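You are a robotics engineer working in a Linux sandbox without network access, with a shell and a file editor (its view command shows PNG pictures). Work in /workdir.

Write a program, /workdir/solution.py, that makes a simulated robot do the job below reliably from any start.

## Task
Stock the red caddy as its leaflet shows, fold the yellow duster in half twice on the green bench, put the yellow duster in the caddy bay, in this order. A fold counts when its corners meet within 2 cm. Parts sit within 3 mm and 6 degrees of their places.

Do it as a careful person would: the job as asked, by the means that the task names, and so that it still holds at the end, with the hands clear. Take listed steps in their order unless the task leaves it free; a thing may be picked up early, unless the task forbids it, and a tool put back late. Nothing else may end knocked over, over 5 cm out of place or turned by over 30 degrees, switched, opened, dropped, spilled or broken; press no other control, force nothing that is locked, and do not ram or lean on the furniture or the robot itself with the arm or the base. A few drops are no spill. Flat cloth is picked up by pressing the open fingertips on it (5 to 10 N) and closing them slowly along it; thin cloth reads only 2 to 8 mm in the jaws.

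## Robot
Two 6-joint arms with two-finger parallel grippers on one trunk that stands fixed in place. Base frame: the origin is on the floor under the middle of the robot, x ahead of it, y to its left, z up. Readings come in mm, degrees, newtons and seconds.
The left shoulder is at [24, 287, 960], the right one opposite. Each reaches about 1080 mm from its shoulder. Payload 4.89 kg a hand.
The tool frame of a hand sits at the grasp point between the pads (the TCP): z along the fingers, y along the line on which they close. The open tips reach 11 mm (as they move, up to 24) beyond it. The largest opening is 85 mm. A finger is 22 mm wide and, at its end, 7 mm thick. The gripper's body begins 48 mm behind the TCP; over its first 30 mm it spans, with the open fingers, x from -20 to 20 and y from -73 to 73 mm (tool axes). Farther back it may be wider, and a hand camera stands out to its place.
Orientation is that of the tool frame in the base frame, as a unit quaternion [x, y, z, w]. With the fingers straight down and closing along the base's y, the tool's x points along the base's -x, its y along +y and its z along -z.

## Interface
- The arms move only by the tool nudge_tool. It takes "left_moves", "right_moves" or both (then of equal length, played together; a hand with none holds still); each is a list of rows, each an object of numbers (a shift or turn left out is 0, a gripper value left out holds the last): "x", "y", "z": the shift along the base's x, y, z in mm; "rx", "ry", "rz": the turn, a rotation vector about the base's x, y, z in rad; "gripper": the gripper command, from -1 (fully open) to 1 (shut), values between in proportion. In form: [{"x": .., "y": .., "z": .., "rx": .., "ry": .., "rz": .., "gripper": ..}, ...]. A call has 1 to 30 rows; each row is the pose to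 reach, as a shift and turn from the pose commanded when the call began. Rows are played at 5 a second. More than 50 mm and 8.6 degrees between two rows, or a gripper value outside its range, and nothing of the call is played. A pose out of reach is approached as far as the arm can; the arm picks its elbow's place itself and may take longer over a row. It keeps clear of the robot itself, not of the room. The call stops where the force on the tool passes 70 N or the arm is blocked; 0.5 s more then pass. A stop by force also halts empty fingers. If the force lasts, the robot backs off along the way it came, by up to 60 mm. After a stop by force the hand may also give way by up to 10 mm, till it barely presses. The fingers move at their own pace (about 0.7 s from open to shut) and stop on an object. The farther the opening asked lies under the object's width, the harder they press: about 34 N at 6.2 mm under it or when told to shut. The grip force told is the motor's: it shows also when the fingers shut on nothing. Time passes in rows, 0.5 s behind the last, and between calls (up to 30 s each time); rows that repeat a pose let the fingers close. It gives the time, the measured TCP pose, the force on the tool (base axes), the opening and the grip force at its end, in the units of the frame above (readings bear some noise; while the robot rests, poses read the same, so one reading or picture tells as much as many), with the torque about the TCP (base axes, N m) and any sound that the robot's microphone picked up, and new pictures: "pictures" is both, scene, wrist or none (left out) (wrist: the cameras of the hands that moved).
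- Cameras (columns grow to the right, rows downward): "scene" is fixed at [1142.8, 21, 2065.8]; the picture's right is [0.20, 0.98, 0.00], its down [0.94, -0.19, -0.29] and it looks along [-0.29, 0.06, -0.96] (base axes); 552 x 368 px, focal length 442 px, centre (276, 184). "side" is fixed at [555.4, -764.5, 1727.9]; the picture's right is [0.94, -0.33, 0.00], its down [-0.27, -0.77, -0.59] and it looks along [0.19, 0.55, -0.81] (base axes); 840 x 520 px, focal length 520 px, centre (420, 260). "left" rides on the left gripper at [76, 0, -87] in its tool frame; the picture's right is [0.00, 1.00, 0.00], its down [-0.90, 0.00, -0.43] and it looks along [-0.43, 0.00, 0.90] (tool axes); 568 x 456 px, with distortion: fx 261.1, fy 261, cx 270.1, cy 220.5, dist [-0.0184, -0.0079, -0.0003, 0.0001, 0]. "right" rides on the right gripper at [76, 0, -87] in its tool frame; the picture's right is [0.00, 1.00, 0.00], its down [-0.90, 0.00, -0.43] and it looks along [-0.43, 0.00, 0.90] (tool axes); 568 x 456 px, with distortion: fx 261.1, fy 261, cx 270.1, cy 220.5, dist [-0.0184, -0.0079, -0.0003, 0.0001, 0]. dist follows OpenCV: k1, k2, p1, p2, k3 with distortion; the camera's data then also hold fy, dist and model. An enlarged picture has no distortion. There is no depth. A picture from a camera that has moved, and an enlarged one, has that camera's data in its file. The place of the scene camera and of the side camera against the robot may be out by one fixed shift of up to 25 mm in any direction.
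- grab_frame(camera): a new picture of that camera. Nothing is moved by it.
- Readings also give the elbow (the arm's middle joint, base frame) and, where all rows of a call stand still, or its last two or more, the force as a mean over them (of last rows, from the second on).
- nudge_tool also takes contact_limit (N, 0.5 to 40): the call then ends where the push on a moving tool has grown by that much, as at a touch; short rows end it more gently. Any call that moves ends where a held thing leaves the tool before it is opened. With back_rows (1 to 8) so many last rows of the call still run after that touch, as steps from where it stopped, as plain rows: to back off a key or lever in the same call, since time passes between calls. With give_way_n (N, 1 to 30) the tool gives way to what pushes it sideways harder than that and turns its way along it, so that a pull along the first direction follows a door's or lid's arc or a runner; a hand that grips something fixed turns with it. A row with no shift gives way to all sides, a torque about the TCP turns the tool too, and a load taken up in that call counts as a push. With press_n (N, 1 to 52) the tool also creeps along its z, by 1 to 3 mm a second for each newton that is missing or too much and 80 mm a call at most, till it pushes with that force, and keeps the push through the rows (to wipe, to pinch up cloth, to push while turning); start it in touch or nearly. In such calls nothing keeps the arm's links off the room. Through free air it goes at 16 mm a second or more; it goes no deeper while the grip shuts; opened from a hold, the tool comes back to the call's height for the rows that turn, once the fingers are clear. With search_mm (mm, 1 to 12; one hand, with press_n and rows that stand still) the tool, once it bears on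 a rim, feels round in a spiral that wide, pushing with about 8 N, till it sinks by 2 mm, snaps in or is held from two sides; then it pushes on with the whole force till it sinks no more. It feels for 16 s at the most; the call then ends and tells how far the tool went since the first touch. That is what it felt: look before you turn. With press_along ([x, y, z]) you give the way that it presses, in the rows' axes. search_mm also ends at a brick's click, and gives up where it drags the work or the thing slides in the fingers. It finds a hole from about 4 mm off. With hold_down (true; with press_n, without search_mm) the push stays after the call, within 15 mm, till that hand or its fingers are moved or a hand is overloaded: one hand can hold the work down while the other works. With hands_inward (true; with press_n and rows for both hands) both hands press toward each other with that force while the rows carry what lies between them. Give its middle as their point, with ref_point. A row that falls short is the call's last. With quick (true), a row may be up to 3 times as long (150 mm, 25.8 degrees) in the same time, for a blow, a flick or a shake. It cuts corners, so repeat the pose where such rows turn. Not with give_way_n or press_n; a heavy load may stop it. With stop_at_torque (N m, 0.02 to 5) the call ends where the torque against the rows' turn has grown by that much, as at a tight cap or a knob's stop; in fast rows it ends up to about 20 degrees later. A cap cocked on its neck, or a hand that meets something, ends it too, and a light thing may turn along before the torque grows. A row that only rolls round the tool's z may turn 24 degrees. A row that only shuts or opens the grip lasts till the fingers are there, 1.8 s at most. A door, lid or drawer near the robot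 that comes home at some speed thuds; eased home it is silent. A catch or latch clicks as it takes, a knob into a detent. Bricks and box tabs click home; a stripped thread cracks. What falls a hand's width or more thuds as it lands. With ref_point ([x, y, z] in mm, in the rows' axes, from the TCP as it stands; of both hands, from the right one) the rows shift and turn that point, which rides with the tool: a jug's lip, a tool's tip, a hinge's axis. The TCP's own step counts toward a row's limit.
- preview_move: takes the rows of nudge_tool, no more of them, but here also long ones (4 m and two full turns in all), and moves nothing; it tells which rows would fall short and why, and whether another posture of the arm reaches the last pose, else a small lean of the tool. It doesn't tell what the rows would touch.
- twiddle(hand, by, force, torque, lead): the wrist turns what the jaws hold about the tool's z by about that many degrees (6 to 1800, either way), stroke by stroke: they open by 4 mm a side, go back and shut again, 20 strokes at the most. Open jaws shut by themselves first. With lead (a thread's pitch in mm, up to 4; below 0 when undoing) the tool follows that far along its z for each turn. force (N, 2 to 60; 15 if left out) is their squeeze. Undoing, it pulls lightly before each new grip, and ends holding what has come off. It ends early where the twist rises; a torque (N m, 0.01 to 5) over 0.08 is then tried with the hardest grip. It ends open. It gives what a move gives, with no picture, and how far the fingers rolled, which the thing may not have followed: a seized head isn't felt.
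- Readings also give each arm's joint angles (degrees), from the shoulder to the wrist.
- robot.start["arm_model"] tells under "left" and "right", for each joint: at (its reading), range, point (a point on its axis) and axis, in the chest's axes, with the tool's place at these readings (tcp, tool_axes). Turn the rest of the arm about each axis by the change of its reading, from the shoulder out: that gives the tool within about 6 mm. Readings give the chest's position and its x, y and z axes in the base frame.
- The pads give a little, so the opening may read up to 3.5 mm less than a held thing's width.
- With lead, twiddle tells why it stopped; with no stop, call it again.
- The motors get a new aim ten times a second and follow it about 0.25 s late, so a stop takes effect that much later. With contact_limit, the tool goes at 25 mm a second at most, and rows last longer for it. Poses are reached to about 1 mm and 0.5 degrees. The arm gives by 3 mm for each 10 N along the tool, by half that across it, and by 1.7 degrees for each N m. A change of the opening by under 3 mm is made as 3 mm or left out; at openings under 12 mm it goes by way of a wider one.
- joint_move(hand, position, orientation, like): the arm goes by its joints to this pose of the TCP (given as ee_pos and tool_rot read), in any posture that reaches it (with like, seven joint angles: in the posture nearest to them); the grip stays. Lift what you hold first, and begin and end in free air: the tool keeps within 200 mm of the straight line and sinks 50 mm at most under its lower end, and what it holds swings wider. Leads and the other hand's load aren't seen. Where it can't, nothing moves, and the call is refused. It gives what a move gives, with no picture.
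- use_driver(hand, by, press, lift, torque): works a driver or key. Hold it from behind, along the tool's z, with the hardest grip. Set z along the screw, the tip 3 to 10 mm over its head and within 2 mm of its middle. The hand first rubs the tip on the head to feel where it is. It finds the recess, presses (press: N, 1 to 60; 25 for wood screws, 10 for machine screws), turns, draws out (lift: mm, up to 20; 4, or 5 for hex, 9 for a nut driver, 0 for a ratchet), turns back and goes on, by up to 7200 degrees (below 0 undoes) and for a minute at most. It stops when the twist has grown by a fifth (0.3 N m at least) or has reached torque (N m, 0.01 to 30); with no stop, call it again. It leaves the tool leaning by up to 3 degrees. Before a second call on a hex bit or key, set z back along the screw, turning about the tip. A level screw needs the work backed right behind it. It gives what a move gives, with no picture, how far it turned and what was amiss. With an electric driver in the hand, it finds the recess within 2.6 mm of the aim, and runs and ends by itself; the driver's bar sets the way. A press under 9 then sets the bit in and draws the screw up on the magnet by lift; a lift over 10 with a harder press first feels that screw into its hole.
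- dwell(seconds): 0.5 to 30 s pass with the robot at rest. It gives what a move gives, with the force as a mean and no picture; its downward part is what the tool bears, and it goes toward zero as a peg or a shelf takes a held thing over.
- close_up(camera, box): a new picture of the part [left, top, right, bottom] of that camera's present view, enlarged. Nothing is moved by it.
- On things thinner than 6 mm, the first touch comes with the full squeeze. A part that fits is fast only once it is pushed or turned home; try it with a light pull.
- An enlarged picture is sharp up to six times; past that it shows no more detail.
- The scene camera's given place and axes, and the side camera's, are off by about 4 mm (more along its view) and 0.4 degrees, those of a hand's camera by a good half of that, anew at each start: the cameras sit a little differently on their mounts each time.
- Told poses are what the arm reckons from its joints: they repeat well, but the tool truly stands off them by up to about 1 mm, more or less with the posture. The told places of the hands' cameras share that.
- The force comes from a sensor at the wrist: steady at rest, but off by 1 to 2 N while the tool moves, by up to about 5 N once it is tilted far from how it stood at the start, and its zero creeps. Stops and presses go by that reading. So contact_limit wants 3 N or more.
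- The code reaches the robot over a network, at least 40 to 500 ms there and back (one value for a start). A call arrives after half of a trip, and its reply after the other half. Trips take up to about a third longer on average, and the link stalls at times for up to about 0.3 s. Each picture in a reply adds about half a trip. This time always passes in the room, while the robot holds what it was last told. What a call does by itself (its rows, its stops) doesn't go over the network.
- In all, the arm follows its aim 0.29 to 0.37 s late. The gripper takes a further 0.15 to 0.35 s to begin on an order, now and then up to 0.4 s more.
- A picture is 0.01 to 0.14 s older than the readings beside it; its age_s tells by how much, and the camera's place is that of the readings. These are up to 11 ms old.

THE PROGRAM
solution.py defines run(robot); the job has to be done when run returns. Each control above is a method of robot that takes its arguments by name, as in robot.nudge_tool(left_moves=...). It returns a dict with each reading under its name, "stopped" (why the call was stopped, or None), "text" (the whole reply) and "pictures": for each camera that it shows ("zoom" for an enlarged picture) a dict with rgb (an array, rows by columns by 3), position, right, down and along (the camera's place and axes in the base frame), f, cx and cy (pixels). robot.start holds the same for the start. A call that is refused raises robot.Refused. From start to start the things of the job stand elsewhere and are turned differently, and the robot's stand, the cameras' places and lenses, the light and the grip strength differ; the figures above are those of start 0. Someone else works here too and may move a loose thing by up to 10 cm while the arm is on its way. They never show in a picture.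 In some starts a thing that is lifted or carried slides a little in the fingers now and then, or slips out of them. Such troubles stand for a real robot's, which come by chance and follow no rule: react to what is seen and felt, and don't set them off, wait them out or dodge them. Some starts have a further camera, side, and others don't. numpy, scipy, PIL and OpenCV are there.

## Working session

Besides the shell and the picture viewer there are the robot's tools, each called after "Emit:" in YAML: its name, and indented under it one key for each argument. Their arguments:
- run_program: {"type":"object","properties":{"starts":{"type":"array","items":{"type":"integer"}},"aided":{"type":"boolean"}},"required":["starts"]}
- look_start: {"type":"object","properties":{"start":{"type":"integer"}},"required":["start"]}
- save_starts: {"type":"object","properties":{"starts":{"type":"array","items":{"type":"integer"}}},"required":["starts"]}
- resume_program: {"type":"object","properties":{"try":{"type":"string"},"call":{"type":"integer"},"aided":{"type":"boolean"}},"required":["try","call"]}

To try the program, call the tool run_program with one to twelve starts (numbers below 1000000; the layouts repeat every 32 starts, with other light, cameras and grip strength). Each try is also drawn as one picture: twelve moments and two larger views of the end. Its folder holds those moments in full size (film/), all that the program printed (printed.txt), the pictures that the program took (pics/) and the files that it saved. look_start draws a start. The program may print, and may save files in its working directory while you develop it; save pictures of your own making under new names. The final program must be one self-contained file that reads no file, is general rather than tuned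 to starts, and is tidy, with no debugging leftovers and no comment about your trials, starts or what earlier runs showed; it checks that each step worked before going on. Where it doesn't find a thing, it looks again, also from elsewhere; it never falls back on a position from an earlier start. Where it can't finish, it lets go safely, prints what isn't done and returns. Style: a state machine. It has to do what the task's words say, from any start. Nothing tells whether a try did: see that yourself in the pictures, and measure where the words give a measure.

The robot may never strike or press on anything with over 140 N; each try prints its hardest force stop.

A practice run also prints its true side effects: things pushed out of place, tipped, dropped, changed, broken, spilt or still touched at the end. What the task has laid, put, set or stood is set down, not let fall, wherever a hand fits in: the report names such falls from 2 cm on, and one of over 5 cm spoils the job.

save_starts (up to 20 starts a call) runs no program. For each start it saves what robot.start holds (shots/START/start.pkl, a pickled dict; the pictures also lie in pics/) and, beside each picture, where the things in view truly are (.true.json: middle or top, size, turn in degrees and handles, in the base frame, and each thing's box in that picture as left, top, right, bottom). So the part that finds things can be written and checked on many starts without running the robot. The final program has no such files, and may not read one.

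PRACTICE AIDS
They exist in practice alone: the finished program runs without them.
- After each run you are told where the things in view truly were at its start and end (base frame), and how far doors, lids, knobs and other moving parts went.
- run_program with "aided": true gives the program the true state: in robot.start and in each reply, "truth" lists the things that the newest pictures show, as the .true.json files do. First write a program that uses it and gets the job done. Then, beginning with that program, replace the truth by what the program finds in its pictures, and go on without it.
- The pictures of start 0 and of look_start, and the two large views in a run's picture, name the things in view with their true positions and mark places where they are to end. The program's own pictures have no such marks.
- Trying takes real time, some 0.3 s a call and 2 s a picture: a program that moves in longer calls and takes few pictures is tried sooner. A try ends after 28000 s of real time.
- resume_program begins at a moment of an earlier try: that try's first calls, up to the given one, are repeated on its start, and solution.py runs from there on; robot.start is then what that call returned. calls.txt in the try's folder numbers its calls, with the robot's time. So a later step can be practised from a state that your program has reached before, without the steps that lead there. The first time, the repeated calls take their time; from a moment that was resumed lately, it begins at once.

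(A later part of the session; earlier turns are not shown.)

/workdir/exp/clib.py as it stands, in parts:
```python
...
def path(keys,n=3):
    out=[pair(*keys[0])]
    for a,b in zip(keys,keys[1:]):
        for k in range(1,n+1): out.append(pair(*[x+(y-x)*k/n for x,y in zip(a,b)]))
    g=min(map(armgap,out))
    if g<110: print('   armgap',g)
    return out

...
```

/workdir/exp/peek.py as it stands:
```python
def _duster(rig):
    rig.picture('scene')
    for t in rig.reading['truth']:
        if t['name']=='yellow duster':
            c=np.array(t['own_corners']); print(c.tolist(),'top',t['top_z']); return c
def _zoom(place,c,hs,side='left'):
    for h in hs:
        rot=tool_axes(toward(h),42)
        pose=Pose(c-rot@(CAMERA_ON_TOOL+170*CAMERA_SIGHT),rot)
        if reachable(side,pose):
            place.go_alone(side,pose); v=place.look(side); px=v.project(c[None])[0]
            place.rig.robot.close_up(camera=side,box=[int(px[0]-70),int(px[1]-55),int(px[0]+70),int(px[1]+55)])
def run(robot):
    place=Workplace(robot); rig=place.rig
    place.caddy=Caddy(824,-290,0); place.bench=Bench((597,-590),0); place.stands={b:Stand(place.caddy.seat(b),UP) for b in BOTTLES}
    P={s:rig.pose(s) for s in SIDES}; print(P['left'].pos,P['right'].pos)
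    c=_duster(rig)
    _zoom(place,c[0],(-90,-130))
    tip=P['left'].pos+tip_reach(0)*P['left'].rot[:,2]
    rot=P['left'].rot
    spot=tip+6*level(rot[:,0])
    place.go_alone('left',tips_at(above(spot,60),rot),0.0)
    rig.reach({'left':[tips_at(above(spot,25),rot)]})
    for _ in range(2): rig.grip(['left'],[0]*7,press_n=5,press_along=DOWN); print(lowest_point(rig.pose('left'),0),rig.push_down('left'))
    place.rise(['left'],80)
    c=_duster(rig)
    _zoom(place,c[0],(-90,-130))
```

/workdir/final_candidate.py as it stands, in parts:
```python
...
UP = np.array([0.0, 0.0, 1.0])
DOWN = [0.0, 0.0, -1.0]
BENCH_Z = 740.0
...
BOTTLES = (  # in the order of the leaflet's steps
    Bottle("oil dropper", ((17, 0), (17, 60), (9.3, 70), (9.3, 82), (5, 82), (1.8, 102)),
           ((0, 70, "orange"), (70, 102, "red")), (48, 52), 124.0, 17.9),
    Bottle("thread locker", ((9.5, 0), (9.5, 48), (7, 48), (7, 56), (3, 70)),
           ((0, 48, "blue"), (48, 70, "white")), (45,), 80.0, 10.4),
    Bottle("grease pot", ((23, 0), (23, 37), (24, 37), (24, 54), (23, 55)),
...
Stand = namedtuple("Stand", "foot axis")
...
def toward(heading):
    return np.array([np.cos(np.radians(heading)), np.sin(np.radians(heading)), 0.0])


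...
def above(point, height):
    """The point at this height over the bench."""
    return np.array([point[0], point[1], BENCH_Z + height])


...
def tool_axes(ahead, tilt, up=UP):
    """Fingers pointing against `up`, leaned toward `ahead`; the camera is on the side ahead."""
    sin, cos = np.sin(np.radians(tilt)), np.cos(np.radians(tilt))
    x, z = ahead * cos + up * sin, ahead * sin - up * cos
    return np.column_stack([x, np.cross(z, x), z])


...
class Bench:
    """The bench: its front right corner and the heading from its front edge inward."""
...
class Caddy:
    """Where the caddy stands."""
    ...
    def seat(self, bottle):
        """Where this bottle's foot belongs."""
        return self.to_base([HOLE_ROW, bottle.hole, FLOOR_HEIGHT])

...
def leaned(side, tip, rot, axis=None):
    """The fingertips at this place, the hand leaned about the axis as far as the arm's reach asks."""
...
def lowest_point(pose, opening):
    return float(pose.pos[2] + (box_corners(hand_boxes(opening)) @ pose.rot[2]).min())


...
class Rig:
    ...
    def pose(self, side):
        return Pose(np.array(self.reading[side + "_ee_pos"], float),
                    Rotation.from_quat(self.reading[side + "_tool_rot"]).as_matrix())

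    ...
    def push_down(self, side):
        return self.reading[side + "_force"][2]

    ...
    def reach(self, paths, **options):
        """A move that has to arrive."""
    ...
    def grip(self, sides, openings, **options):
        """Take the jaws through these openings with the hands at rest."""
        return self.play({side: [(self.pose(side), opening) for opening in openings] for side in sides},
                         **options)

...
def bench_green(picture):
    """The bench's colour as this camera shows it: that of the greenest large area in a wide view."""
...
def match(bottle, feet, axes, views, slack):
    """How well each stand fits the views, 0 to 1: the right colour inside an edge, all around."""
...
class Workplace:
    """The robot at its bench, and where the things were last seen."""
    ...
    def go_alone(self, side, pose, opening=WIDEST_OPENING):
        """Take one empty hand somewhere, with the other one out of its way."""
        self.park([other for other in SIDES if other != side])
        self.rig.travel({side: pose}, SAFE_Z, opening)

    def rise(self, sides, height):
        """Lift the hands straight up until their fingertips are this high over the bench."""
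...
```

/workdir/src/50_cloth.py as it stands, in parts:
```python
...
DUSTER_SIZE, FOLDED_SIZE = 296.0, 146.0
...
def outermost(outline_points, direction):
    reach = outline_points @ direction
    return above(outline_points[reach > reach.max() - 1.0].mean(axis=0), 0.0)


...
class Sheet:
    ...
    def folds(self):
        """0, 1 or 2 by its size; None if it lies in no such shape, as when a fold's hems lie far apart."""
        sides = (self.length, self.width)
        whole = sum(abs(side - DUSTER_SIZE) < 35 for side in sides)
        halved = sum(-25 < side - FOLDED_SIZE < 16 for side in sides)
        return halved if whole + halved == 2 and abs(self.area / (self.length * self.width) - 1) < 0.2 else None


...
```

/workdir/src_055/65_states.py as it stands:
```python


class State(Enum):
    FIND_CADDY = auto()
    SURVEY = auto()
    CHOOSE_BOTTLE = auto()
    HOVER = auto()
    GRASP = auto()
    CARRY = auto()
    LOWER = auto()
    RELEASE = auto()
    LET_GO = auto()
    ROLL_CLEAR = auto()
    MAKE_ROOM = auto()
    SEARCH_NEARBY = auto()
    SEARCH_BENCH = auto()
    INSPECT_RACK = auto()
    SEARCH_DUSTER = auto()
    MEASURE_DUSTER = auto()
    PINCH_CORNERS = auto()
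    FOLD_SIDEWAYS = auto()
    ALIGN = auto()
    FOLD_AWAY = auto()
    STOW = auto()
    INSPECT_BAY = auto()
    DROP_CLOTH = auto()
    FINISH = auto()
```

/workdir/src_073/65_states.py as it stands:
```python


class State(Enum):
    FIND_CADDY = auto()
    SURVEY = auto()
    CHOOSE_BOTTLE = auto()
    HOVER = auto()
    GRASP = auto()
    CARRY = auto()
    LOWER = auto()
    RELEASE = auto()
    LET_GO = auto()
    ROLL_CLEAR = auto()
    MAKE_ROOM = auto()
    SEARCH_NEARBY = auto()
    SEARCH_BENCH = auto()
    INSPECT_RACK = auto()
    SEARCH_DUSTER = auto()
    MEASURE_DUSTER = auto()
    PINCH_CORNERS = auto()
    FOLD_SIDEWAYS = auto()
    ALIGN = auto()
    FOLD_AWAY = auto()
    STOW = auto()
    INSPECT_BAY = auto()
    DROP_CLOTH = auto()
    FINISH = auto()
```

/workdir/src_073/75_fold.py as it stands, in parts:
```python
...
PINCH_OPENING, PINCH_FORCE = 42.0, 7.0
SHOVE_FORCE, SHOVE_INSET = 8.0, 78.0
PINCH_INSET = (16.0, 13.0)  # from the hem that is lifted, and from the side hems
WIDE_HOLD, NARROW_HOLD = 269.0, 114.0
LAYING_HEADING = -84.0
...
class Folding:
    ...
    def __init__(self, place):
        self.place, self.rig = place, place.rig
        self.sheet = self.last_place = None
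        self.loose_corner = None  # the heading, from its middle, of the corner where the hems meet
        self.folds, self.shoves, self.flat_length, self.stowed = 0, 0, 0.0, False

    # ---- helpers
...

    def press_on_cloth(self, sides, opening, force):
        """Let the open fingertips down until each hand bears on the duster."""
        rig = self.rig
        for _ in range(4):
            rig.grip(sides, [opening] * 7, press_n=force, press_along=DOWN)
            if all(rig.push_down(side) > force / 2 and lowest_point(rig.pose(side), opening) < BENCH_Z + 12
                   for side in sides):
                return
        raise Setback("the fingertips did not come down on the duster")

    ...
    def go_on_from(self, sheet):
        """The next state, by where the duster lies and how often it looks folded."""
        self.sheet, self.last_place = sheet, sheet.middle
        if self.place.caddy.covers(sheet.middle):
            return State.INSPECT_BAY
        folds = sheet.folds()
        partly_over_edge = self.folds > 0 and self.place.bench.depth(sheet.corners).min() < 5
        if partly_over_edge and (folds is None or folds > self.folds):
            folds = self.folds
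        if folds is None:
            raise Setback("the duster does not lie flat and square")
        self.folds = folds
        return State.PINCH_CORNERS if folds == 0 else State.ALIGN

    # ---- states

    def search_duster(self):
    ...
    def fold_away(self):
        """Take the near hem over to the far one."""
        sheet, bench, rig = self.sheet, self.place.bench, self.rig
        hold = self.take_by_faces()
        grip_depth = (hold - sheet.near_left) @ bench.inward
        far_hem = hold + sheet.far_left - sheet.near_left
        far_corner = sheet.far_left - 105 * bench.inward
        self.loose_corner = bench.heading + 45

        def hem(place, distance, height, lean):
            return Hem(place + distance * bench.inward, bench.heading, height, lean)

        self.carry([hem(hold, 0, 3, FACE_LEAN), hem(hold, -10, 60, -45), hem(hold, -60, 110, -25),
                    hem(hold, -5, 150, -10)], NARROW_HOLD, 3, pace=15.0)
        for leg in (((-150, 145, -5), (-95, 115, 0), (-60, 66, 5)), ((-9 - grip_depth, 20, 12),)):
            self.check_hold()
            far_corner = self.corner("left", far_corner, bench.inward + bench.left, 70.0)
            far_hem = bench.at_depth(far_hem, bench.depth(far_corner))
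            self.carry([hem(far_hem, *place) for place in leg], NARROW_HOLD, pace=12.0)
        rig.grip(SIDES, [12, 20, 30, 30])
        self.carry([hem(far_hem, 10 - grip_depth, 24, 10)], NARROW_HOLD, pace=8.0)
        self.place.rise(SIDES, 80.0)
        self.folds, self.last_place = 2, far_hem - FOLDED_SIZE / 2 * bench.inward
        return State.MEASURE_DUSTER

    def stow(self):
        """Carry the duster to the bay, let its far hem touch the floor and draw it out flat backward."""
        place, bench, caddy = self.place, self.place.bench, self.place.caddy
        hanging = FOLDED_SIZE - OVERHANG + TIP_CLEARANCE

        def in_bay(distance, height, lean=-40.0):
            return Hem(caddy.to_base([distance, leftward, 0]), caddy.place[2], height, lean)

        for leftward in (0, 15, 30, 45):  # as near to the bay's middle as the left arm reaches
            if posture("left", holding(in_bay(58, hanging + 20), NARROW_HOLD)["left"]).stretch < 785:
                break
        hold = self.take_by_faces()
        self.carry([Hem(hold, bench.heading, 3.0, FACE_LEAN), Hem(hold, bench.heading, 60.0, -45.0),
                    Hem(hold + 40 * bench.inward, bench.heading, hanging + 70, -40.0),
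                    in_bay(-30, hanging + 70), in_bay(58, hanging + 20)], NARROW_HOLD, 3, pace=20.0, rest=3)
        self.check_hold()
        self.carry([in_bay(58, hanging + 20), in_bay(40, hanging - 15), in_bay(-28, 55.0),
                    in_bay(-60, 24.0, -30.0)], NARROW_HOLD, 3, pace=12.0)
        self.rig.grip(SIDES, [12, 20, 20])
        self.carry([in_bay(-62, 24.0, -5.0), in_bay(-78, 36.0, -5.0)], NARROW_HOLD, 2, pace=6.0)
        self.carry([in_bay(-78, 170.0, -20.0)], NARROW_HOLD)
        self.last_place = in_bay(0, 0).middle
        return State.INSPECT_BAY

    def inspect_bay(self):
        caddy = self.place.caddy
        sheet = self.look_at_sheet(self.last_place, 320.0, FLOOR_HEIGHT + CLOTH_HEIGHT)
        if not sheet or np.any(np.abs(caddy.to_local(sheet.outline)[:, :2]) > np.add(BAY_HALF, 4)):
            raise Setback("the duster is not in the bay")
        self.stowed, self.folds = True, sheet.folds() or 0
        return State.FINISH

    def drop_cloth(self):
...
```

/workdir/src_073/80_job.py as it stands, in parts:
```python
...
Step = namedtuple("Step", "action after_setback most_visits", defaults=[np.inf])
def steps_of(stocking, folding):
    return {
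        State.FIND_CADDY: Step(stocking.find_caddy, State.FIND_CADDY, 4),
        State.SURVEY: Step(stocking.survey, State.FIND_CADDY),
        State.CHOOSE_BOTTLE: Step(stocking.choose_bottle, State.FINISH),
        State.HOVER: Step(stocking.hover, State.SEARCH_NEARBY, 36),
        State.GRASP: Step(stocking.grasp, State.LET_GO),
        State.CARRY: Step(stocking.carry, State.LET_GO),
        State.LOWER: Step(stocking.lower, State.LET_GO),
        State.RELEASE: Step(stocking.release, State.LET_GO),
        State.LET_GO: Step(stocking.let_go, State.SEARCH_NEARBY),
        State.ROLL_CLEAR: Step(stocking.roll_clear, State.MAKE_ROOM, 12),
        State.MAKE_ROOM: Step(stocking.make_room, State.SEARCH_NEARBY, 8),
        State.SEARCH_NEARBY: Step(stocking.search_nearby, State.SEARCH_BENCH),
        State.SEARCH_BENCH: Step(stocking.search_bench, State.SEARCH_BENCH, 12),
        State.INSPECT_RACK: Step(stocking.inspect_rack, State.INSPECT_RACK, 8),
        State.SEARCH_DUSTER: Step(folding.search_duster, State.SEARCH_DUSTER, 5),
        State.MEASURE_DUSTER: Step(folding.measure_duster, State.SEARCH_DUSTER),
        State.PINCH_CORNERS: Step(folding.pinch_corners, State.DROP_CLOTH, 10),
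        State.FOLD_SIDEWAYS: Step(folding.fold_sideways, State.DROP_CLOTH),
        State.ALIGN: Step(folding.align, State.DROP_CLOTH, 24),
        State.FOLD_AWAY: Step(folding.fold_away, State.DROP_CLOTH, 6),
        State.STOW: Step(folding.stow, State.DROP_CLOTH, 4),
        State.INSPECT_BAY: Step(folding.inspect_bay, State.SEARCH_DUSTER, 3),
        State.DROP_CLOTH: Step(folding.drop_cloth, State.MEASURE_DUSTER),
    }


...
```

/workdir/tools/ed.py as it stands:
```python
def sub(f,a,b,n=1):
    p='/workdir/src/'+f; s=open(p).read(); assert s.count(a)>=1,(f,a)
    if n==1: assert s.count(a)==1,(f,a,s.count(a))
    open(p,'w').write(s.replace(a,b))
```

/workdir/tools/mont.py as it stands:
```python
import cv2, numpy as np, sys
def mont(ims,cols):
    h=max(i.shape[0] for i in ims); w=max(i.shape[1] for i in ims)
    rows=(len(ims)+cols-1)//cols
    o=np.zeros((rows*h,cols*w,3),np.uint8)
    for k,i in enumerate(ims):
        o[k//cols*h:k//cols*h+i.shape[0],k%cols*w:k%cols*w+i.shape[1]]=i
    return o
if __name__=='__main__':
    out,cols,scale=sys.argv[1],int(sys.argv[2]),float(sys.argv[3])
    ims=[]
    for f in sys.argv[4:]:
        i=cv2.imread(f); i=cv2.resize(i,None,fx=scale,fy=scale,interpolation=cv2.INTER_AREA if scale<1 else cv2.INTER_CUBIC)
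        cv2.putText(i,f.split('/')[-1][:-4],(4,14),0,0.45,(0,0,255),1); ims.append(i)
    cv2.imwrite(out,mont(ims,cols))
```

View /workdir/pics/z.png

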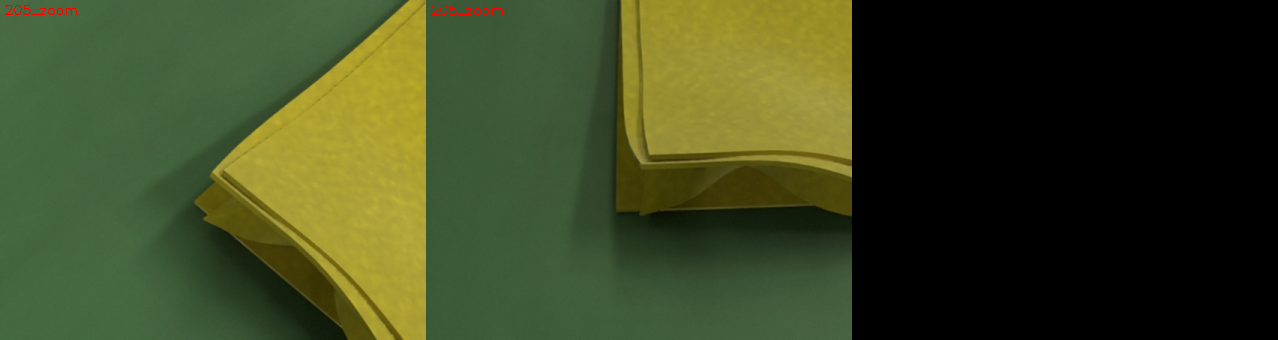

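```bash
cd /workdir; sed -i "s/    P={s:rig.pose(s) for s in SIDES}; print/    place.greens={s:np.log([90,140,90.]) for s in SIDES}\n    P={s:rig.pose(s) for s in SIDES}; print/" exp/peek.py; ./mk exp/peek.py
```

```text
(no output)
```

Emit:
resume_program:
  try: "075_start2009"
  call: 138
  aided: true

```text
start 2009: the program ran to its end; ended at 384 s after 16 calls; force stops 0; side effects: none; picture: runs/079_start2009/film.png
truly, at the start (base frame, mm): oil dropper middle [630.0, -527.0, 791.0], turned 49.0 degrees; thread locker middle [764.0, -83.0, 775.0], turned -167.0 degrees; grease pot middle [654.0, -307.0, 767.0], turned -75.0 degrees; sealant stick middle [669.0, -372.0, 777.0], turned -87.0 degrees; leak tester middle [648.0, -125.0, 787.0], turned 58.0 degrees; graphite puffer middle [763.0, -510.0, 778.0], turned 136.0 degrees; yellow duster middle [817.0, 187.0, 742.0], its own corners [[650.0, 296.0, 741.0], [690.0, 40.0, 741.0], [984.0, 62.0, 741.0], [940.0, 355.0, 741.0]], 94% lying open; green bench top [946.0, 10.0, 740.0], turned -90.0 degrees; caddy bay top [824.0, -290.0, 744.0], turned -90.0 degrees; red caddy middle [856.0, -290.0, 753.0], turned -90.0 degrees
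truly, at the end (base frame, mm): oil dropper middle [966.0, -166.0, 795.0], turned -79.0 degrees; thread locker middle [966.0, -210.0, 779.0], turned -119.0 degrees; grease pot middle [966.0, -260.0, 771.0], turned 108.0 degrees; sealant stick middle [965.0, -311.0, 781.0], turned 42.0 degrees; leak tester middle [965.0, -361.0, 791.0], turned -78.0 degrees; graphite puffer middle [965.0, -414.0, 782.0], turned 48.0 degrees; yellow duster middle [769.0, 150.0, 743.0], its own corners [[901.0, 240.0, 746.0], [620.0, 192.0, 748.0], [614.0, 199.0, 742.0], [907.0, 237.0, 741.0]], 50% lying open; green bench top [946.0, 10.0, 740.0], turned -90.0 degrees; caddy bay top [824.0, -290.0, 744.0], turned -90.0 degrees
[898.6 212.2 844.1] [ 440.1 -559.6 1049.9]
[[906.0, 231.0, 744.0], [620.0, 192.0, 748.0], [614.0, 199.0, 742.0], [907.0, 237.0, 741.0]] top 759.0
750.7419780923003 -0.1
741.9419780923004 5.8
[[901.0, 240.0, 746.0], [620.0, 192.0, 748.0], [614.0, 199.0, 742.0], [907.0, 237.0, 741.0]] top 759.0
```

```bash
cd /workdir; python3 tools/mont.py pics/z.png 2 0.75 $(ls runs/079_start2009/pics/*zoom*.png | tail -4)
```

```text
(no output)
```

View /workdir/pics/z.png

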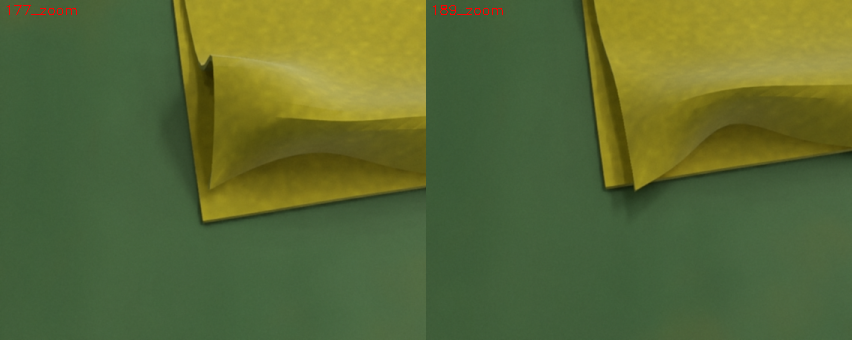

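```bash
cd /workdir; grep -h -A1 FOLD_SIDEWAYS runs/07[1-4]_*/notes.txt | grep -o 'top [0-9]*' | sort | uniq -c | tr '\n' ';'; echo; grep -h INSPECT_BAY runs/07[1-4]_*/notes.txt | grep -o 'top [0-9]*' | sort | uniq -c| tr '\n' ';'; python3 - <<'E'
s=open('/workdir/exp/peek.py').read()
s=s[:s.index("    P={s:rig")]+'''    c=_duster(rig); k=c[3]
    _zoom(place,k,(-45,-90))
    for du,dv in ((14,-14),(30,-10),(10,-30)):
        spot=k+[du,dv,0]; rot=tool_axes(toward(90),0)
        place.go_alone('left',leaned('left',above(spot,60),rot),0.0)
        rig.reach({'left':[leaned('left',above(spot,28),rot)]})
        for _ in range(3):
            rig.grip(['left'],[0]*7,press_n=5,press_along=DOWN); print(lowest_point(rig.pose('left'),0),rig.push_down('left'))
            if rig.push_down('left')>2.5: break
        place.rise(['left'],80)
        c=_duster(rig); print('gap %.0f'%max(np.linalg.norm(a-b) for a in c for b in c))
        _zoom(place,k,(-45,-90))
'''
open('/workdir/exp/peek2.py','w').write(s)
E
./mk exp/peek2.py
```

```text
      1 top 16;      4 top 17;     18 top 18;     11 top 19;      4 top 20;
      3 top 19;     10 top 20;      6 top 21;      5 top 22;      8 top 23;      6 top 24;
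```

Emit:
resume_program:
  try: "075_start2009"
  call: 194
  aided: true

```text
start 2009: the program ran to its end; ended at 582 s after 47 calls; force stops 0; side effects: none; picture: runs/080_start2009/film.png
truly, at the start (base frame, mm): oil dropper middle [630.0, -527.0, 791.0], turned 49.0 degrees; thread locker middle [764.0, -83.0, 775.0], turned -167.0 degrees; grease pot middle [654.0, -307.0, 767.0], turned -75.0 degrees; sealant stick middle [669.0, -372.0, 777.0], turned -87.0 degrees; leak tester middle [648.0, -125.0, 787.0], turned 58.0 degrees; graphite puffer middle [763.0, -510.0, 778.0], turned 136.0 degrees; yellow duster middle [817.0, 187.0, 742.0], its own corners [[650.0, 296.0, 741.0], [690.0, 40.0, 741.0], [984.0, 62.0, 741.0], [940.0, 355.0, 741.0]], 94% lying open; green bench top [946.0, 10.0, 740.0], turned -90.0 degrees; caddy bay top [824.0, -290.0, 744.0], turned -90.0 degrees; red caddy middle [856.0, -290.0, 753.0], turned -90.0 degrees
truly, at the end (base frame, mm): oil dropper middle [966.0, -166.0, 795.0], turned -79.0 degrees; thread locker middle [966.0, -210.0, 779.0], turned -119.0 degrees; grease pot middle [966.0, -260.0, 771.0], turned 108.0 degrees; sealant stick middle [965.0, -311.0, 781.0], turned 42.0 degrees; leak tester middle [965.0, -361.0, 791.0], turned -78.0 degrees; graphite puffer middle [965.0, -414.0, 782.0], turned 48.0 degrees; yellow duster middle [816.0, -247.0, 748.0], its own corners [[747.0, -177.0, 752.0], [748.0, -176.0, 754.0], [750.0, -179.0, 755.0], [747.0, -174.0, 746.0]], 26% lying open; green bench top [946.0, 10.0, 740.0], turned -90.0 degrees; caddy bay top [824.0, -290.0, 744.0], turned -90.0 degrees; red caddy middle [856.0, -290.0, 753.0], turned -90.0 degrees;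 caddy leaflet middle [1140.0, -267.0, 873.0], turned -92.0 degrees
[[751.0, -180.0, 760.0], [751.0, -179.0, 763.0], [752.0, -181.0, 764.0], [747.0, -174.0, 745.0]] top 764.0
751.7206278340494 -0.1
747.0206278340495 4.5
[[748.0, -178.0, 752.0], [749.0, -176.0, 754.0], [751.0, -179.0, 755.0], [747.0, -174.0, 745.0]] top 760.0
gap 12
751.5248322684505 0.1
746.4864486098251 4.6
[[748.0, -178.0, 753.0], [749.0, -176.0, 755.0], [750.0, -179.0, 756.0], [747.0, -174.0, 746.0]] top 757.0
gap 12
751.218729424326 0.1
747.418729424326 4.2
[[747.0, -177.0, 752.0], [748.0, -176.0, 754.0], [750.0, -179.0, 755.0], [747.0, -174.0, 746.0]] top 757.0
gap 11
```

```bash
cd /workdir; python3 tools/mont.py pics/z.png 4 0.55 $(ls runs/080_start2009/pics/*zoom*.png | tail -8)
```

```text
(no output)
```

View /workdir/pics/z.png

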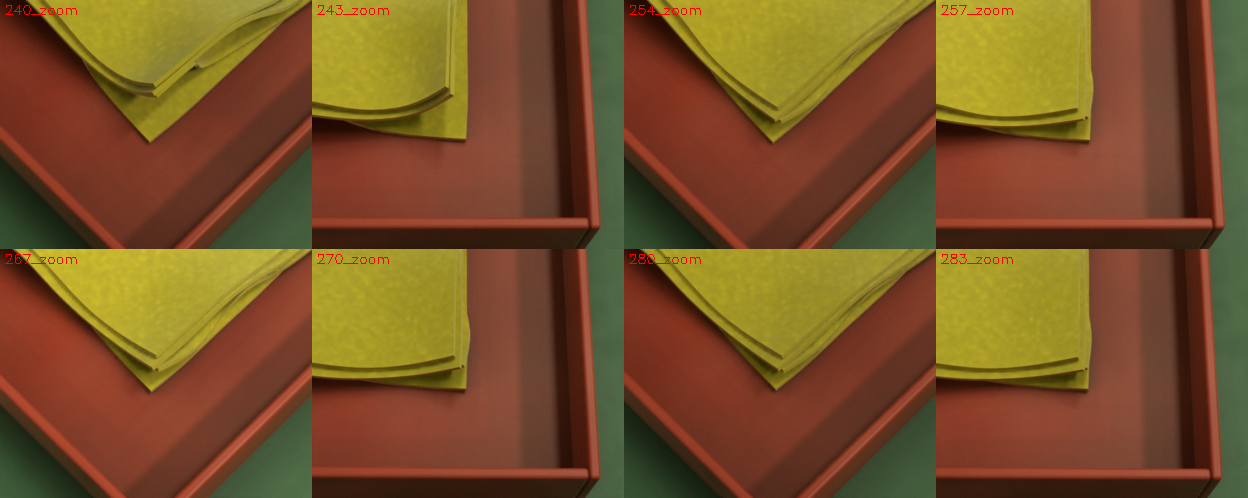

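```bash
cd /workdir; sed 's/((14,-14),(30,-10),(10,-30))/((-17,-15),(-32,-12))/; s/(-45,-90)/(-90,)/' exp/peek2.py > exp/peek3.py; ./mk exp/peek3.py
```

```text
(no output)
```

Emit:
resume_program:
  try: "075_start2009"
  call: 164
  aided: true

```text
start 2009: the program ran to its end; ended at 457 s after 22 calls; force stops 0; side effects: none; picture: runs/081_start2009/film.png
truly, at the start (base frame, mm): oil dropper middle [630.0, -527.0, 791.0], turned 49.0 degrees; thread locker middle [764.0, -83.0, 775.0], turned -167.0 degrees; grease pot middle [654.0, -307.0, 767.0], turned -75.0 degrees; sealant stick middle [669.0, -372.0, 777.0], turned -87.0 degrees; leak tester middle [648.0, -125.0, 787.0], turned 58.0 degrees; graphite puffer middle [763.0, -510.0, 778.0], turned 136.0 degrees; yellow duster middle [817.0, 187.0, 742.0], its own corners [[650.0, 296.0, 741.0], [690.0, 40.0, 741.0], [984.0, 62.0, 741.0], [940.0, 355.0, 741.0]], 94% lying open; green bench top [946.0, 10.0, 740.0], turned -90.0 degrees; caddy bay top [824.0, -290.0, 744.0], turned -90.0 degrees; red caddy middle [856.0, -290.0, 753.0], turned -90.0 degrees
truly, at the end (base frame, mm): oil dropper middle [966.0, -166.0, 795.0], turned -79.0 degrees; thread locker middle [966.0, -210.0, 779.0], turned -119.0 degrees; grease pot middle [966.0, -260.0, 771.0], turned 108.0 degrees; sealant stick middle [965.0, -311.0, 781.0], turned 42.0 degrees; leak tester middle [965.0, -361.0, 791.0], turned -78.0 degrees; graphite puffer middle [965.0, -414.0, 782.0], turned 48.0 degrees; yellow duster middle [699.0, 141.0, 744.0], its own corners [[767.0, 214.0, 745.0], [766.0, 213.0, 746.0], [765.0, 211.0, 748.0], [770.0, 210.0, 741.0]], 26% lying open; green bench top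 [946.0, 10.0, 740.0], turned -90.0 degrees; caddy bay top [824.0, -290.0, 744.0], turned -90.0 degrees
[[764.0, 212.0, 744.0], [764.0, 210.0, 764.0], [762.0, 208.0, 765.0], [770.0, 210.0, 741.0]] top 765.0
753.0689229254942 0.3
744.743703730378 4.5
[[761.0, 214.0, 743.0], [763.0, 212.0, 752.0], [762.0, 211.0, 753.0], [769.0, 210.0, 741.0]] top 763.0
gap 14
752.649316613343 0.1
743.7493166133429 5.8
[[767.0, 214.0, 745.0], [766.0, 213.0, 746.0], [765.0, 211.0, 748.0], [770.0, 210.0, 741.0]] top 757.0
gap 9
```

```bash
cd /workdir; python3 tools/mont.py pics/z.png 3 0.6 $(ls runs/081_start2009/pics/*zoom*.png | tail -3)
```

```text
(no output)
```

View /workdir/pics/z.png

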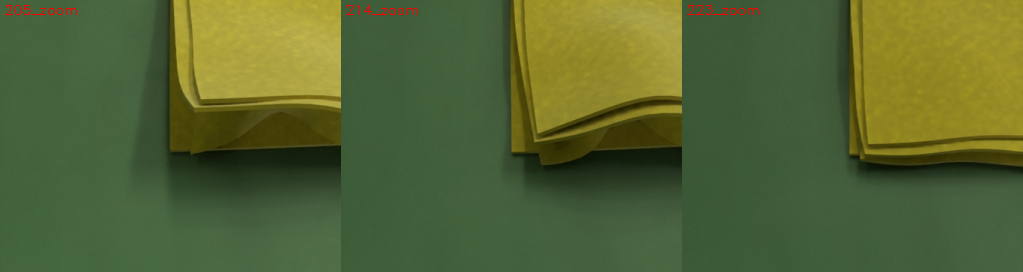

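```bash
cd /workdir; cp -r src src_075; python3 - <<'E'
import sys; sys.path.insert(0,'tools')
from ed import sub
sub('65_states.py','''    FOLD_AWAY = auto()
''','''    FOLD_AWAY = auto()
    PAT_CORNER = auto()
''')
sub('75_fold.py','''SHOVE_FORCE, SHOVE_INSET = 8.0, 78.0
''','''SHOVE_FORCE, SHOVE_INSET = 8.0, 78.0
PAT_FORCE, PAT_SPOTS = 5.0, ((33.0, 12.0), (15.0, 13.0))  # from the corner along its hem, and in from that hem
''')
sub('75_fold.py','''        self.folds, self.shoves, self.flat_length, self.stowed = 0, 0, 0.0, False
''','''        self.folds, self.shoves, self.flat_length = 0, 0, 0.0
        self.ruffled = self.stowed = False
''')
sub('75_fold.py','''        self.folds = folds
        return State.PINCH_CORNERS if folds == 0 else State.ALIGN
''','''        self.folds = folds
        if folds == 0:
            return State.PINCH_CORNERS
        return State.PAT_CORNER if self.ruffled else State.ALIGN
''')
sub('75_fold.py','''        self.folds, self.last_place = 2, far_hem - FOLDED_SIZE / 2 * bench.inward
        return State.MEASURE_DUSTER
''','''        self.folds, self.ruffled, self.last_place = 2, True, far_hem - FOLDED_SIZE / 2 * bench.inward
        return State.MEASURE_DUSTER

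    def pat_corner(self):
        """Press flat any crease that props the layers apart where their corners meet."""
        self.ruffled = False
        corner = outermost(self.sheet.corners, toward(self.loose_corner))
        along, inward = toward(self.loose_corner + 135), toward(self.loose_corner - 135)
        rot = tool_axes(toward(90), 0)
        spots = [corner + distance * along + inset * inward for distance, inset in PAT_SPOTS]
        self.place.go_alone("left", leaned("left", above(spots[0], 60.0), rot), 0.0)
        for spot in spots:
            self.rig.reach({"left": [leaned("left", above(spot, height), rot) for height in (45.0, 26.0)]})
            self.press_on_cloth(["left"], 0.0, PAT_FORCE)
            self.place.rise(["left"], 45.0)
        return State.MEASURE_DUSTER
''')
sub('75_fold.py','''        self.last_place = in_bay(0, 0).middle
''','''        self.ruffled, self.last_place = self.loose_corner is not None, in_bay(0, 0).middle
''')
sub('75_fold.py','''        self.stowed, self.folds = True, sheet.folds() or 0
        return State.FINISH
''','''        self.sheet, self.stowed, self.folds = sheet, True, sheet.folds() or 0
        return State.PAT_CORNER if self.ruffled else State.FINISH
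''')
sub('80_job.py','''        State.STOW: Step''','''        State.PAT_CORNER: Step(folding.pat_corner, State.DROP_CLOTH),
        State.STOW: Step''')
sub('80_job.py','''State.SEARCH_DUSTER, 3),''','''State.SEARCH_DUSTER, 5),''')
E
cat > exp/r2009.py <<'E'


_w=Workplace.__init__
def _wi(self,robot):
    _w(self,robot); self.greens={'left':bench_green(robot.start['pictures']['left'])}; self.greens['right']=self.greens['left']
Workplace.__init__=_wi
_c=Caddy(824,-290,0)
RESUME={(406.1,):('MEASURE_DUSTER',[dict(caddy=_c,bench=Bench((597,-590),0),stands={b:Stand(_c.seat(b),UP) for b in BOTTLES}),dict(seated=set(BOTTLES)),dict(folds=2,ruffled=True,loose_corner=45.0,last_place=np.array([698.,141,740]))])}
E
./mk exp/r2009.py exp/dbg.py; awk 'length>120' src/*.py
```

```text
(no output)
```

Emit:
resume_program:
  try: "075_start2009"
  call: 164
  aided: true

```text
start 2009: the program ran to its end; ended at 524 s after 48 calls; force stops 0; side effects: none; picture: runs/082_start2009/film.png
truly, at the start (base frame, mm): oil dropper middle [630.0, -527.0, 791.0], turned 49.0 degrees; thread locker middle [764.0, -83.0, 775.0], turned -167.0 degrees; grease pot middle [654.0, -307.0, 767.0], turned -75.0 degrees; sealant stick middle [669.0, -372.0, 777.0], turned -87.0 degrees; leak tester middle [648.0, -125.0, 787.0], turned 58.0 degrees; graphite puffer middle [763.0, -510.0, 778.0], turned 136.0 degrees; yellow duster middle [817.0, 187.0, 742.0], its own corners [[650.0, 296.0, 741.0], [690.0, 40.0, 741.0], [984.0, 62.0, 741.0], [940.0, 355.0, 741.0]], 94% lying open; green bench top [946.0, 10.0, 740.0], turned -90.0 degrees; caddy bay top [824.0, -290.0, 744.0], turned -90.0 degrees; red caddy middle [856.0, -290.0, 753.0], turned -90.0 degrees
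truly, at the end (base frame, mm): oil dropper middle [966.0, -166.0, 795.0], turned -79.0 degrees; thread locker middle [966.0, -210.0, 779.0], turned -119.0 degrees; grease pot middle [966.0, -260.0, 771.0], turned 108.0 degrees; sealant stick middle [965.0, -311.0, 781.0], turned 42.0 degrees; leak tester middle [965.0, -361.0, 791.0], turned -78.0 degrees; graphite puffer middle [965.0, -414.0, 782.0], turned 48.0 degrees; yellow duster middle [812.0, -242.0, 748.0], its own corners [[740.0, -174.0, 750.0], [741.0, -173.0, 752.0], [743.0, -176.0, 753.0], [740.0, -175.0, 745.0]], 27% lying open; green bench top [946.0, 10.0, 740.0], turned -90.0 degrees; caddy bay top [824.0, -290.0, 744.0], turned -90.0 degrees
PAT_CORNER: the fingertips did not come down on the duster
The job is done.
```

```bash
cd /workdir; cut -c1-220 runs/082_start2009/notes.txt
```

```text
resumed (406.1,) MEASURE_DUSTER 406.1
 408   4s 2 MEASURE_DUSTER 626,212 623,64 769,64 766,211 hd -0.1 143 x 147 fill 1.04 || 764,212,4 764,210,24 762,208,25 770,210,1 top 25 | 7 3 | 20 25 21 24
    press 5N/14 ; 5N/14 ; 5N/14 ; 6N/14
  !! Setback the fingertips did not come down on the duster
 421  31s 2 PAT_CORNER 
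 426  14s 2 DROP_CLOTH 
 428   4s 3 MEASURE_DUSTER 634,215 623,69 768,60 773,206 hd -3.4 143 x 146 fill 1.06 || 767,210,3 773,208,14 772,206,15 771,210,1 top 20 | 4 2 | 13 15 14 13
    press 10N/2
 442  27s 3 ALIGN 
 446   4s 4 MEASURE_DUSTER 582,199 579,60 727,58 727,202 hd -0.1 147 x 141 fill 1.07 || 581,198,1 582,201,7 583,199,9 582,198,-5 top 12 | 6 3 | 7 14 8 12
 446   0s 4 ALIGN 
    faces [4.3, 6.5]
 484 123s 4 STOW 
 492  10s 5 INSPECT_BAY 740,-170 739,-310 886,-311 883,-165 hd 0.6 145 x 143 fill 1.04 || 740,-174,10 740,-173,12 742,-176,13 740,-175,5 top 22 | 5 4 | 2 8 4 7
    press 0N/9 ; 5N/7
    press 0N/10 ; 4N/7
 511  50s 5 PAT_CORNER 
 515   8s 6 MEASURE_DUSTER 740,-168 739,-310 888,-312 886,-163 hd 0.4 147 x 145 fill 1.03 || 740,-174,10 741,-173,12 743,-176,13 740,-175,5 top 22 | 5 4 | 2 9 5 7
 517   3s 7 INSPECT_BAY 740,-169 740,-310 886,-311 885,-166 hd 0.4 146 x 143 fill 1.03 || 740,-174,10 741,-173,12 743,-176,13 740,-175,5 top 22 | 5 4 | 2 9 5 7
```

```bash
cd /workdir; python3 - <<'E'
import glob,re
import numpy as np
n=0
for d in sorted(glob.glob('/workdir/runs/0[4-7]*_*')):
    try: L=[l for l in open(d+'/notes.txt').read().split('\n') if re.match(r' *\d+ +\d+s \d+ \w+',l)]
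    except: continue
    for i,l in enumerate(L[:-1]):
        nx=L[i+1]
        if ('FOLD_AWAY' in l or ' STOW' in l) and '||' in nx and 'top' in nx:
            c=np.array([[int(v) for v in p.split(',')] for p in nx.split('||')[1].split('top')[0].split()])
            n+=1
            if np.ptp(c[:,2])>=11: print(d[-13:],nx.split()[0],nx.split()[3],c.tolist())
print(n)
E
```

```text
s/046_start51 441 MEASURE_DUSTER [[816, 212, 4], [813, 212, 12], [812, 211, 13], [814, 212, 1]]
s/047_start65 615 INSPECT_BAY [[767, -175, 9], [761, -175, 17], [758, -181, 17], [764, -178, 6]]
s/047_start67 374 MEASURE_DUSTER [[772, 214, 3], [770, 215, 9], [765, 215, 12], [771, 211, 1]]
s/048_start45 949 MEASURE_DUSTER [[760, 193, 2], [761, 195, 17], [758, 171, 25], [760, 191, 1]]
s/055_start98 572 INSPECT_BAY [[806, -128, 8], [806, -125, 23], [806, -129, 24], [803, -131, 6]]
s/067_start59 451 MEASURE_DUSTER [[823, 241, 2], [818, 227, 19], [817, 232, 26], [818, 238, 1]]
s/067_start59 516 INSPECT_BAY [[790, -17, 6], [790, -19, 19], [799, -20, 11], [789, -23, 5]]
/071_start136 443 MEASURE_DUSTER [[774, 213, 3], [770, 213, 12], [770, 212, 14], [769, 217, 1]]
192
```

```bash
cd /workdir; cat tools/res.py; python3 - <<'E'
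import sys; sys.path.insert(0,'tools')
from ed import sub
sub('75_fold.py','''PAT_FORCE, PAT_SPOTS = 5.0, ((33.0, 12.0), (15.0, 13.0))''','''PAT_FORCE, PAT_SPOTS = 7.0, ((15.0, 14.0), (32.0, 12.0))''')
sub('75_fold.py','''    def press_on_cloth(self, sides, opening, force):
        """Let the open fingertips down until each hand bears on the duster."""''','''    def press_on_cloth(self, sides, opening, force, thickest=12.0):
        """Let the fingertips down until each hand bears on the duster."""''')
sub('75_fold.py','''< BENCH_Z + 12
''','''< BENCH_Z + thickest
''')
sub('75_fold.py','''0.0, PAT_FORCE)''','''0.0, PAT_FORCE, thickest=22.0)''')
E
for r in 055_start98 048_start45 067_start59 071_start136 046_start51 047_start65; do echo $r; cut -f1,2 runs/$r/states.txt | tail -14 | tr '\t\n' ' ;'; echo; done
```

```text
"""res.py run_start:STATE[:n] ... -> writes exp/resume.py, prints the calls to resume at"""
import sys,re
out='\nRESUME={\n'
for a in sys.argv[1:]:
    run,name,*n=a.split(':'); d='/workdir/runs/'+run
    rows=[l.rstrip('\n').split('\t') for l in open(d+'/states.txt')]; r=[r for r in rows if r[0]==name][int(n[0]) if n else 0]
    calls=[l.split() for l in open(d+'/calls.txt')]; c=min(calls,key=lambda c:abs(float(c[1])-float(r[1])))
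    print(run,'call',c[0],c[1],r[1]); out+='(%s,%r):(%r,%s),\n'%(r[1],run,name,re.sub(r"'looks':Counter\(\{.*?\}\)","'looks':Counter()",r[2]))
open('/workdir/exp/resume.py','w').write(out+'}\n')
055_start98
FOLD_SIDEWAYS 405.8;MEASURE_DUSTER 430.9;ALIGN 440.1;MEASURE_DUSTER 451.8;ALIGN 455.2;FOLD_AWAY 455.2;MEASURE_DUSTER 486.7;ALIGN 494.3;MEASURE_DUSTER 506.6;ALIGN 511.2;MEASURE_DUSTER 521.7;ALIGN 525.5;STOW 525.5;INSPECT_BAY 563.8;
048_start45
ALIGN 1019.1;MEASURE_DUSTER 1032.2;ALIGN 1036.0;STOW 1036.0;DROP_CLOTH 1053.9;MEASURE_DUSTER 1058.7;ALIGN 1066.9;STOW 1066.9;INSPECT_BAY 1100.4;SEARCH_DUSTER 1108.4;INSPECT_BAY 1121.6;SEARCH_DUSTER 1124.0;INSPECT_BAY 1137.3;SEARCH_DUSTER 1139.6;
067_start59
MEASURE_DUSTER 337.1;PINCH_CORNERS 345.1;FOLD_SIDEWAYS 364.6;MEASURE_DUSTER 389.8;ALIGN 399.0;MEASURE_DUSTER 409.8;ALIGN 413.1;FOLD_AWAY 413.1;MEASURE_DUSTER 443.4;ALIGN 450.9;MEASURE_DUSTER 463.6;ALIGN 468.1;STOW 468.1;INSPECT_BAY 508.0;
071_start136
FOLD_SIDEWAYS 344.7;MEASURE_DUSTER 374.0;ALIGN 383.8;MEASURE_DUSTER 397.4;ALIGN 401.0;FOLD_AWAY 401.0;MEASURE_DUSTER 435.4;ALIGN 443.3;MEASURE_DUSTER 457.6;ALIGN 462.4;MEASURE_DUSTER 475.3;ALIGN 479.3;STOW 479.3;INSPECT_BAY 519.0;
046_start51
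FOLD_SIDEWAYS 341.7;MEASURE_DUSTER 368.1;ALIGN 377.5;MEASURE_DUSTER 390.6;ALIGN 394.1;FOLD_AWAY 394.1;MEASURE_DUSTER 433.3;ALIGN 441.0;MEASURE_DUSTER 454.9;ALIGN 459.6;MEASURE_DUSTER 470.4;ALIGN 474.2;STOW 474.2;INSPECT_BAY 508.7;
047_start65
MEASURE_DUSTER 485.2;ALIGN 492.4;MEASURE_DUSTER 504.5;ALIGN 509.1;MEASURE_DUSTER 519.3;ALIGN 523.1;STOW 523.1;DROP_CLOTH 536.8;MEASURE_DUSTER 540.3;ALIGN 547.7;MEASURE_DUSTER 559.4;ALIGN 563.0;STOW 563.0;INSPECT_BAY 606.3;
```

```bash
cd /workdir && ls && ls exp && cat mk && wc -l src/*.py && diff -r src src_075
```

```text
exp
final_candidate.py
mk
pics
runs
shots
solution.py
src
src_040
src_050
src_055
src_073
src_075
start0
tools
a1.py
a2.py
a3.py
a4.py
c1.py
c10.py
c2.py
c3.py
c4.py
c5.py
c6.py
c7.py
c8.py
c9.py
clib.py
dbg.py
drop.py
e1.py
e2.py
e3.py
e4.py
e5.py
fl.py
gl.py
lib.py
peek.py
peek2.py
peek3.py
pn.py
r2009.py
resume.py
stop.py
wall.py
watch.py
#!/bin/bash
cd /workdir; cat src/[1-8]*.py "$@" > solution.py
  203 src/10_base.py
  257 src/20_arm.py
  176 src/30_plan.py
  226 src/40_view.py
  184 src/45_bottles.py
   77 src/50_cloth.py
   55 src/60_place.py
   28 src/65_states.py
  318 src/70_stock.py
  320 src/75_fold.py
   65 src/80_job.py
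 1909 total
diff -r src/65_states.py src_075/65_states.py
24d23
<     PAT_CORNER = auto()
diff -r src/75_fold.py src_075/75_fold.py
7d6
< PAT_FORCE, PAT_SPOTS = 7.0, ((15.0, 14.0), (32.0, 12.0))  # from the corner along its hem, and in from that hem
26,27c25
<         self.folds, self.shoves, self.flat_length = 0, 0, 0.0
<         self.ruffled = self.stowed = False
---
>         self.folds, self.shoves, self.flat_length, self.stowed = 0, 0, 0.0, False
42,43c40,41
<     def press_on_cloth(self, sides, opening, force, thickest=12.0):
<         """Let the fingertips down until each hand bears on the duster."""
---
>     def press_on_cloth(self, sides, opening, force):
>         """Let the open fingertips down until each hand bears on the duster."""
47c45
<             if all(rig.push_down(side) > force / 2 and lowest_point(rig.pose(side), opening) < BENCH_Z + thickest
---
>             if all(rig.push_down(side) > force / 2 and lowest_point(rig.pose(side), opening) < BENCH_Z + 12
133,135c131
<         if folds == 0:
<             return State.PINCH_CORNERS
<         return State.PAT_CORNER if self.ruffled else State.ALIGN
---
>         return State.PINCH_CORNERS if folds == 0 else State.ALIGN
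261,275c257
<         self.folds, self.ruffled, self.last_place = 2, True, far_hem - FOLDED_SIZE / 2 * bench.inward
<         return State.MEASURE_DUSTER
< 
<     def pat_corner(self):
<         """Press flat any crease that props the layers apart where their corners meet."""
<         self.ruffled = False
<         corner = outermost(self.sheet.corners, toward(self.loose_corner))
<         along, inward = toward(self.loose_corner + 135), toward(self.loose_corner - 135)
<         rot = tool_axes(toward(90), 0)
<         spots = [corner + distance * along + inset * inward for distance, inset in PAT_SPOTS]
<         self.place.go_alone("left", leaned("left", above(spots[0], 60.0), rot), 0.0)
<         for spot in spots:
<             self.rig.reach({"left": [leaned("left", above(spot, height), rot) for height in (45.0, 26.0)]})
<             self.press_on_cloth(["left"], 0.0, PAT_FORCE, thickest=22.0)
<             self.place.rise(["left"], 45.0)
---
>         self.folds, self.last_place = 2, far_hem - FOLDED_SIZE / 2 * bench.inward
299c281
<         self.ruffled, self.last_place = self.loose_corner is not None, in_bay(0, 0).middle
---
>         self.last_place = in_bay(0, 0).middle
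307,308c289,290
<         self.sheet, self.stowed, self.folds = sheet, True, sheet.folds() or 0
<         return State.PAT_CORNER if self.ruffled else State.FINISH
---
>         self.stowed, self.folds = True, sheet.folds() or 0
>         return State.FINISH
diff -r src/80_job.py src_075/80_job.py
32d31
<         State.PAT_CORNER: Step(folding.pat_corner, State.DROP_CLOTH),
34c33
<         State.INSPECT_BAY: Step(folding.inspect_bay, State.SEARCH_DUSTER, 5),
---
>         State.INSPECT_BAY: Step(folding.inspect_bay, State.SEARCH_DUSTER, 3),
```

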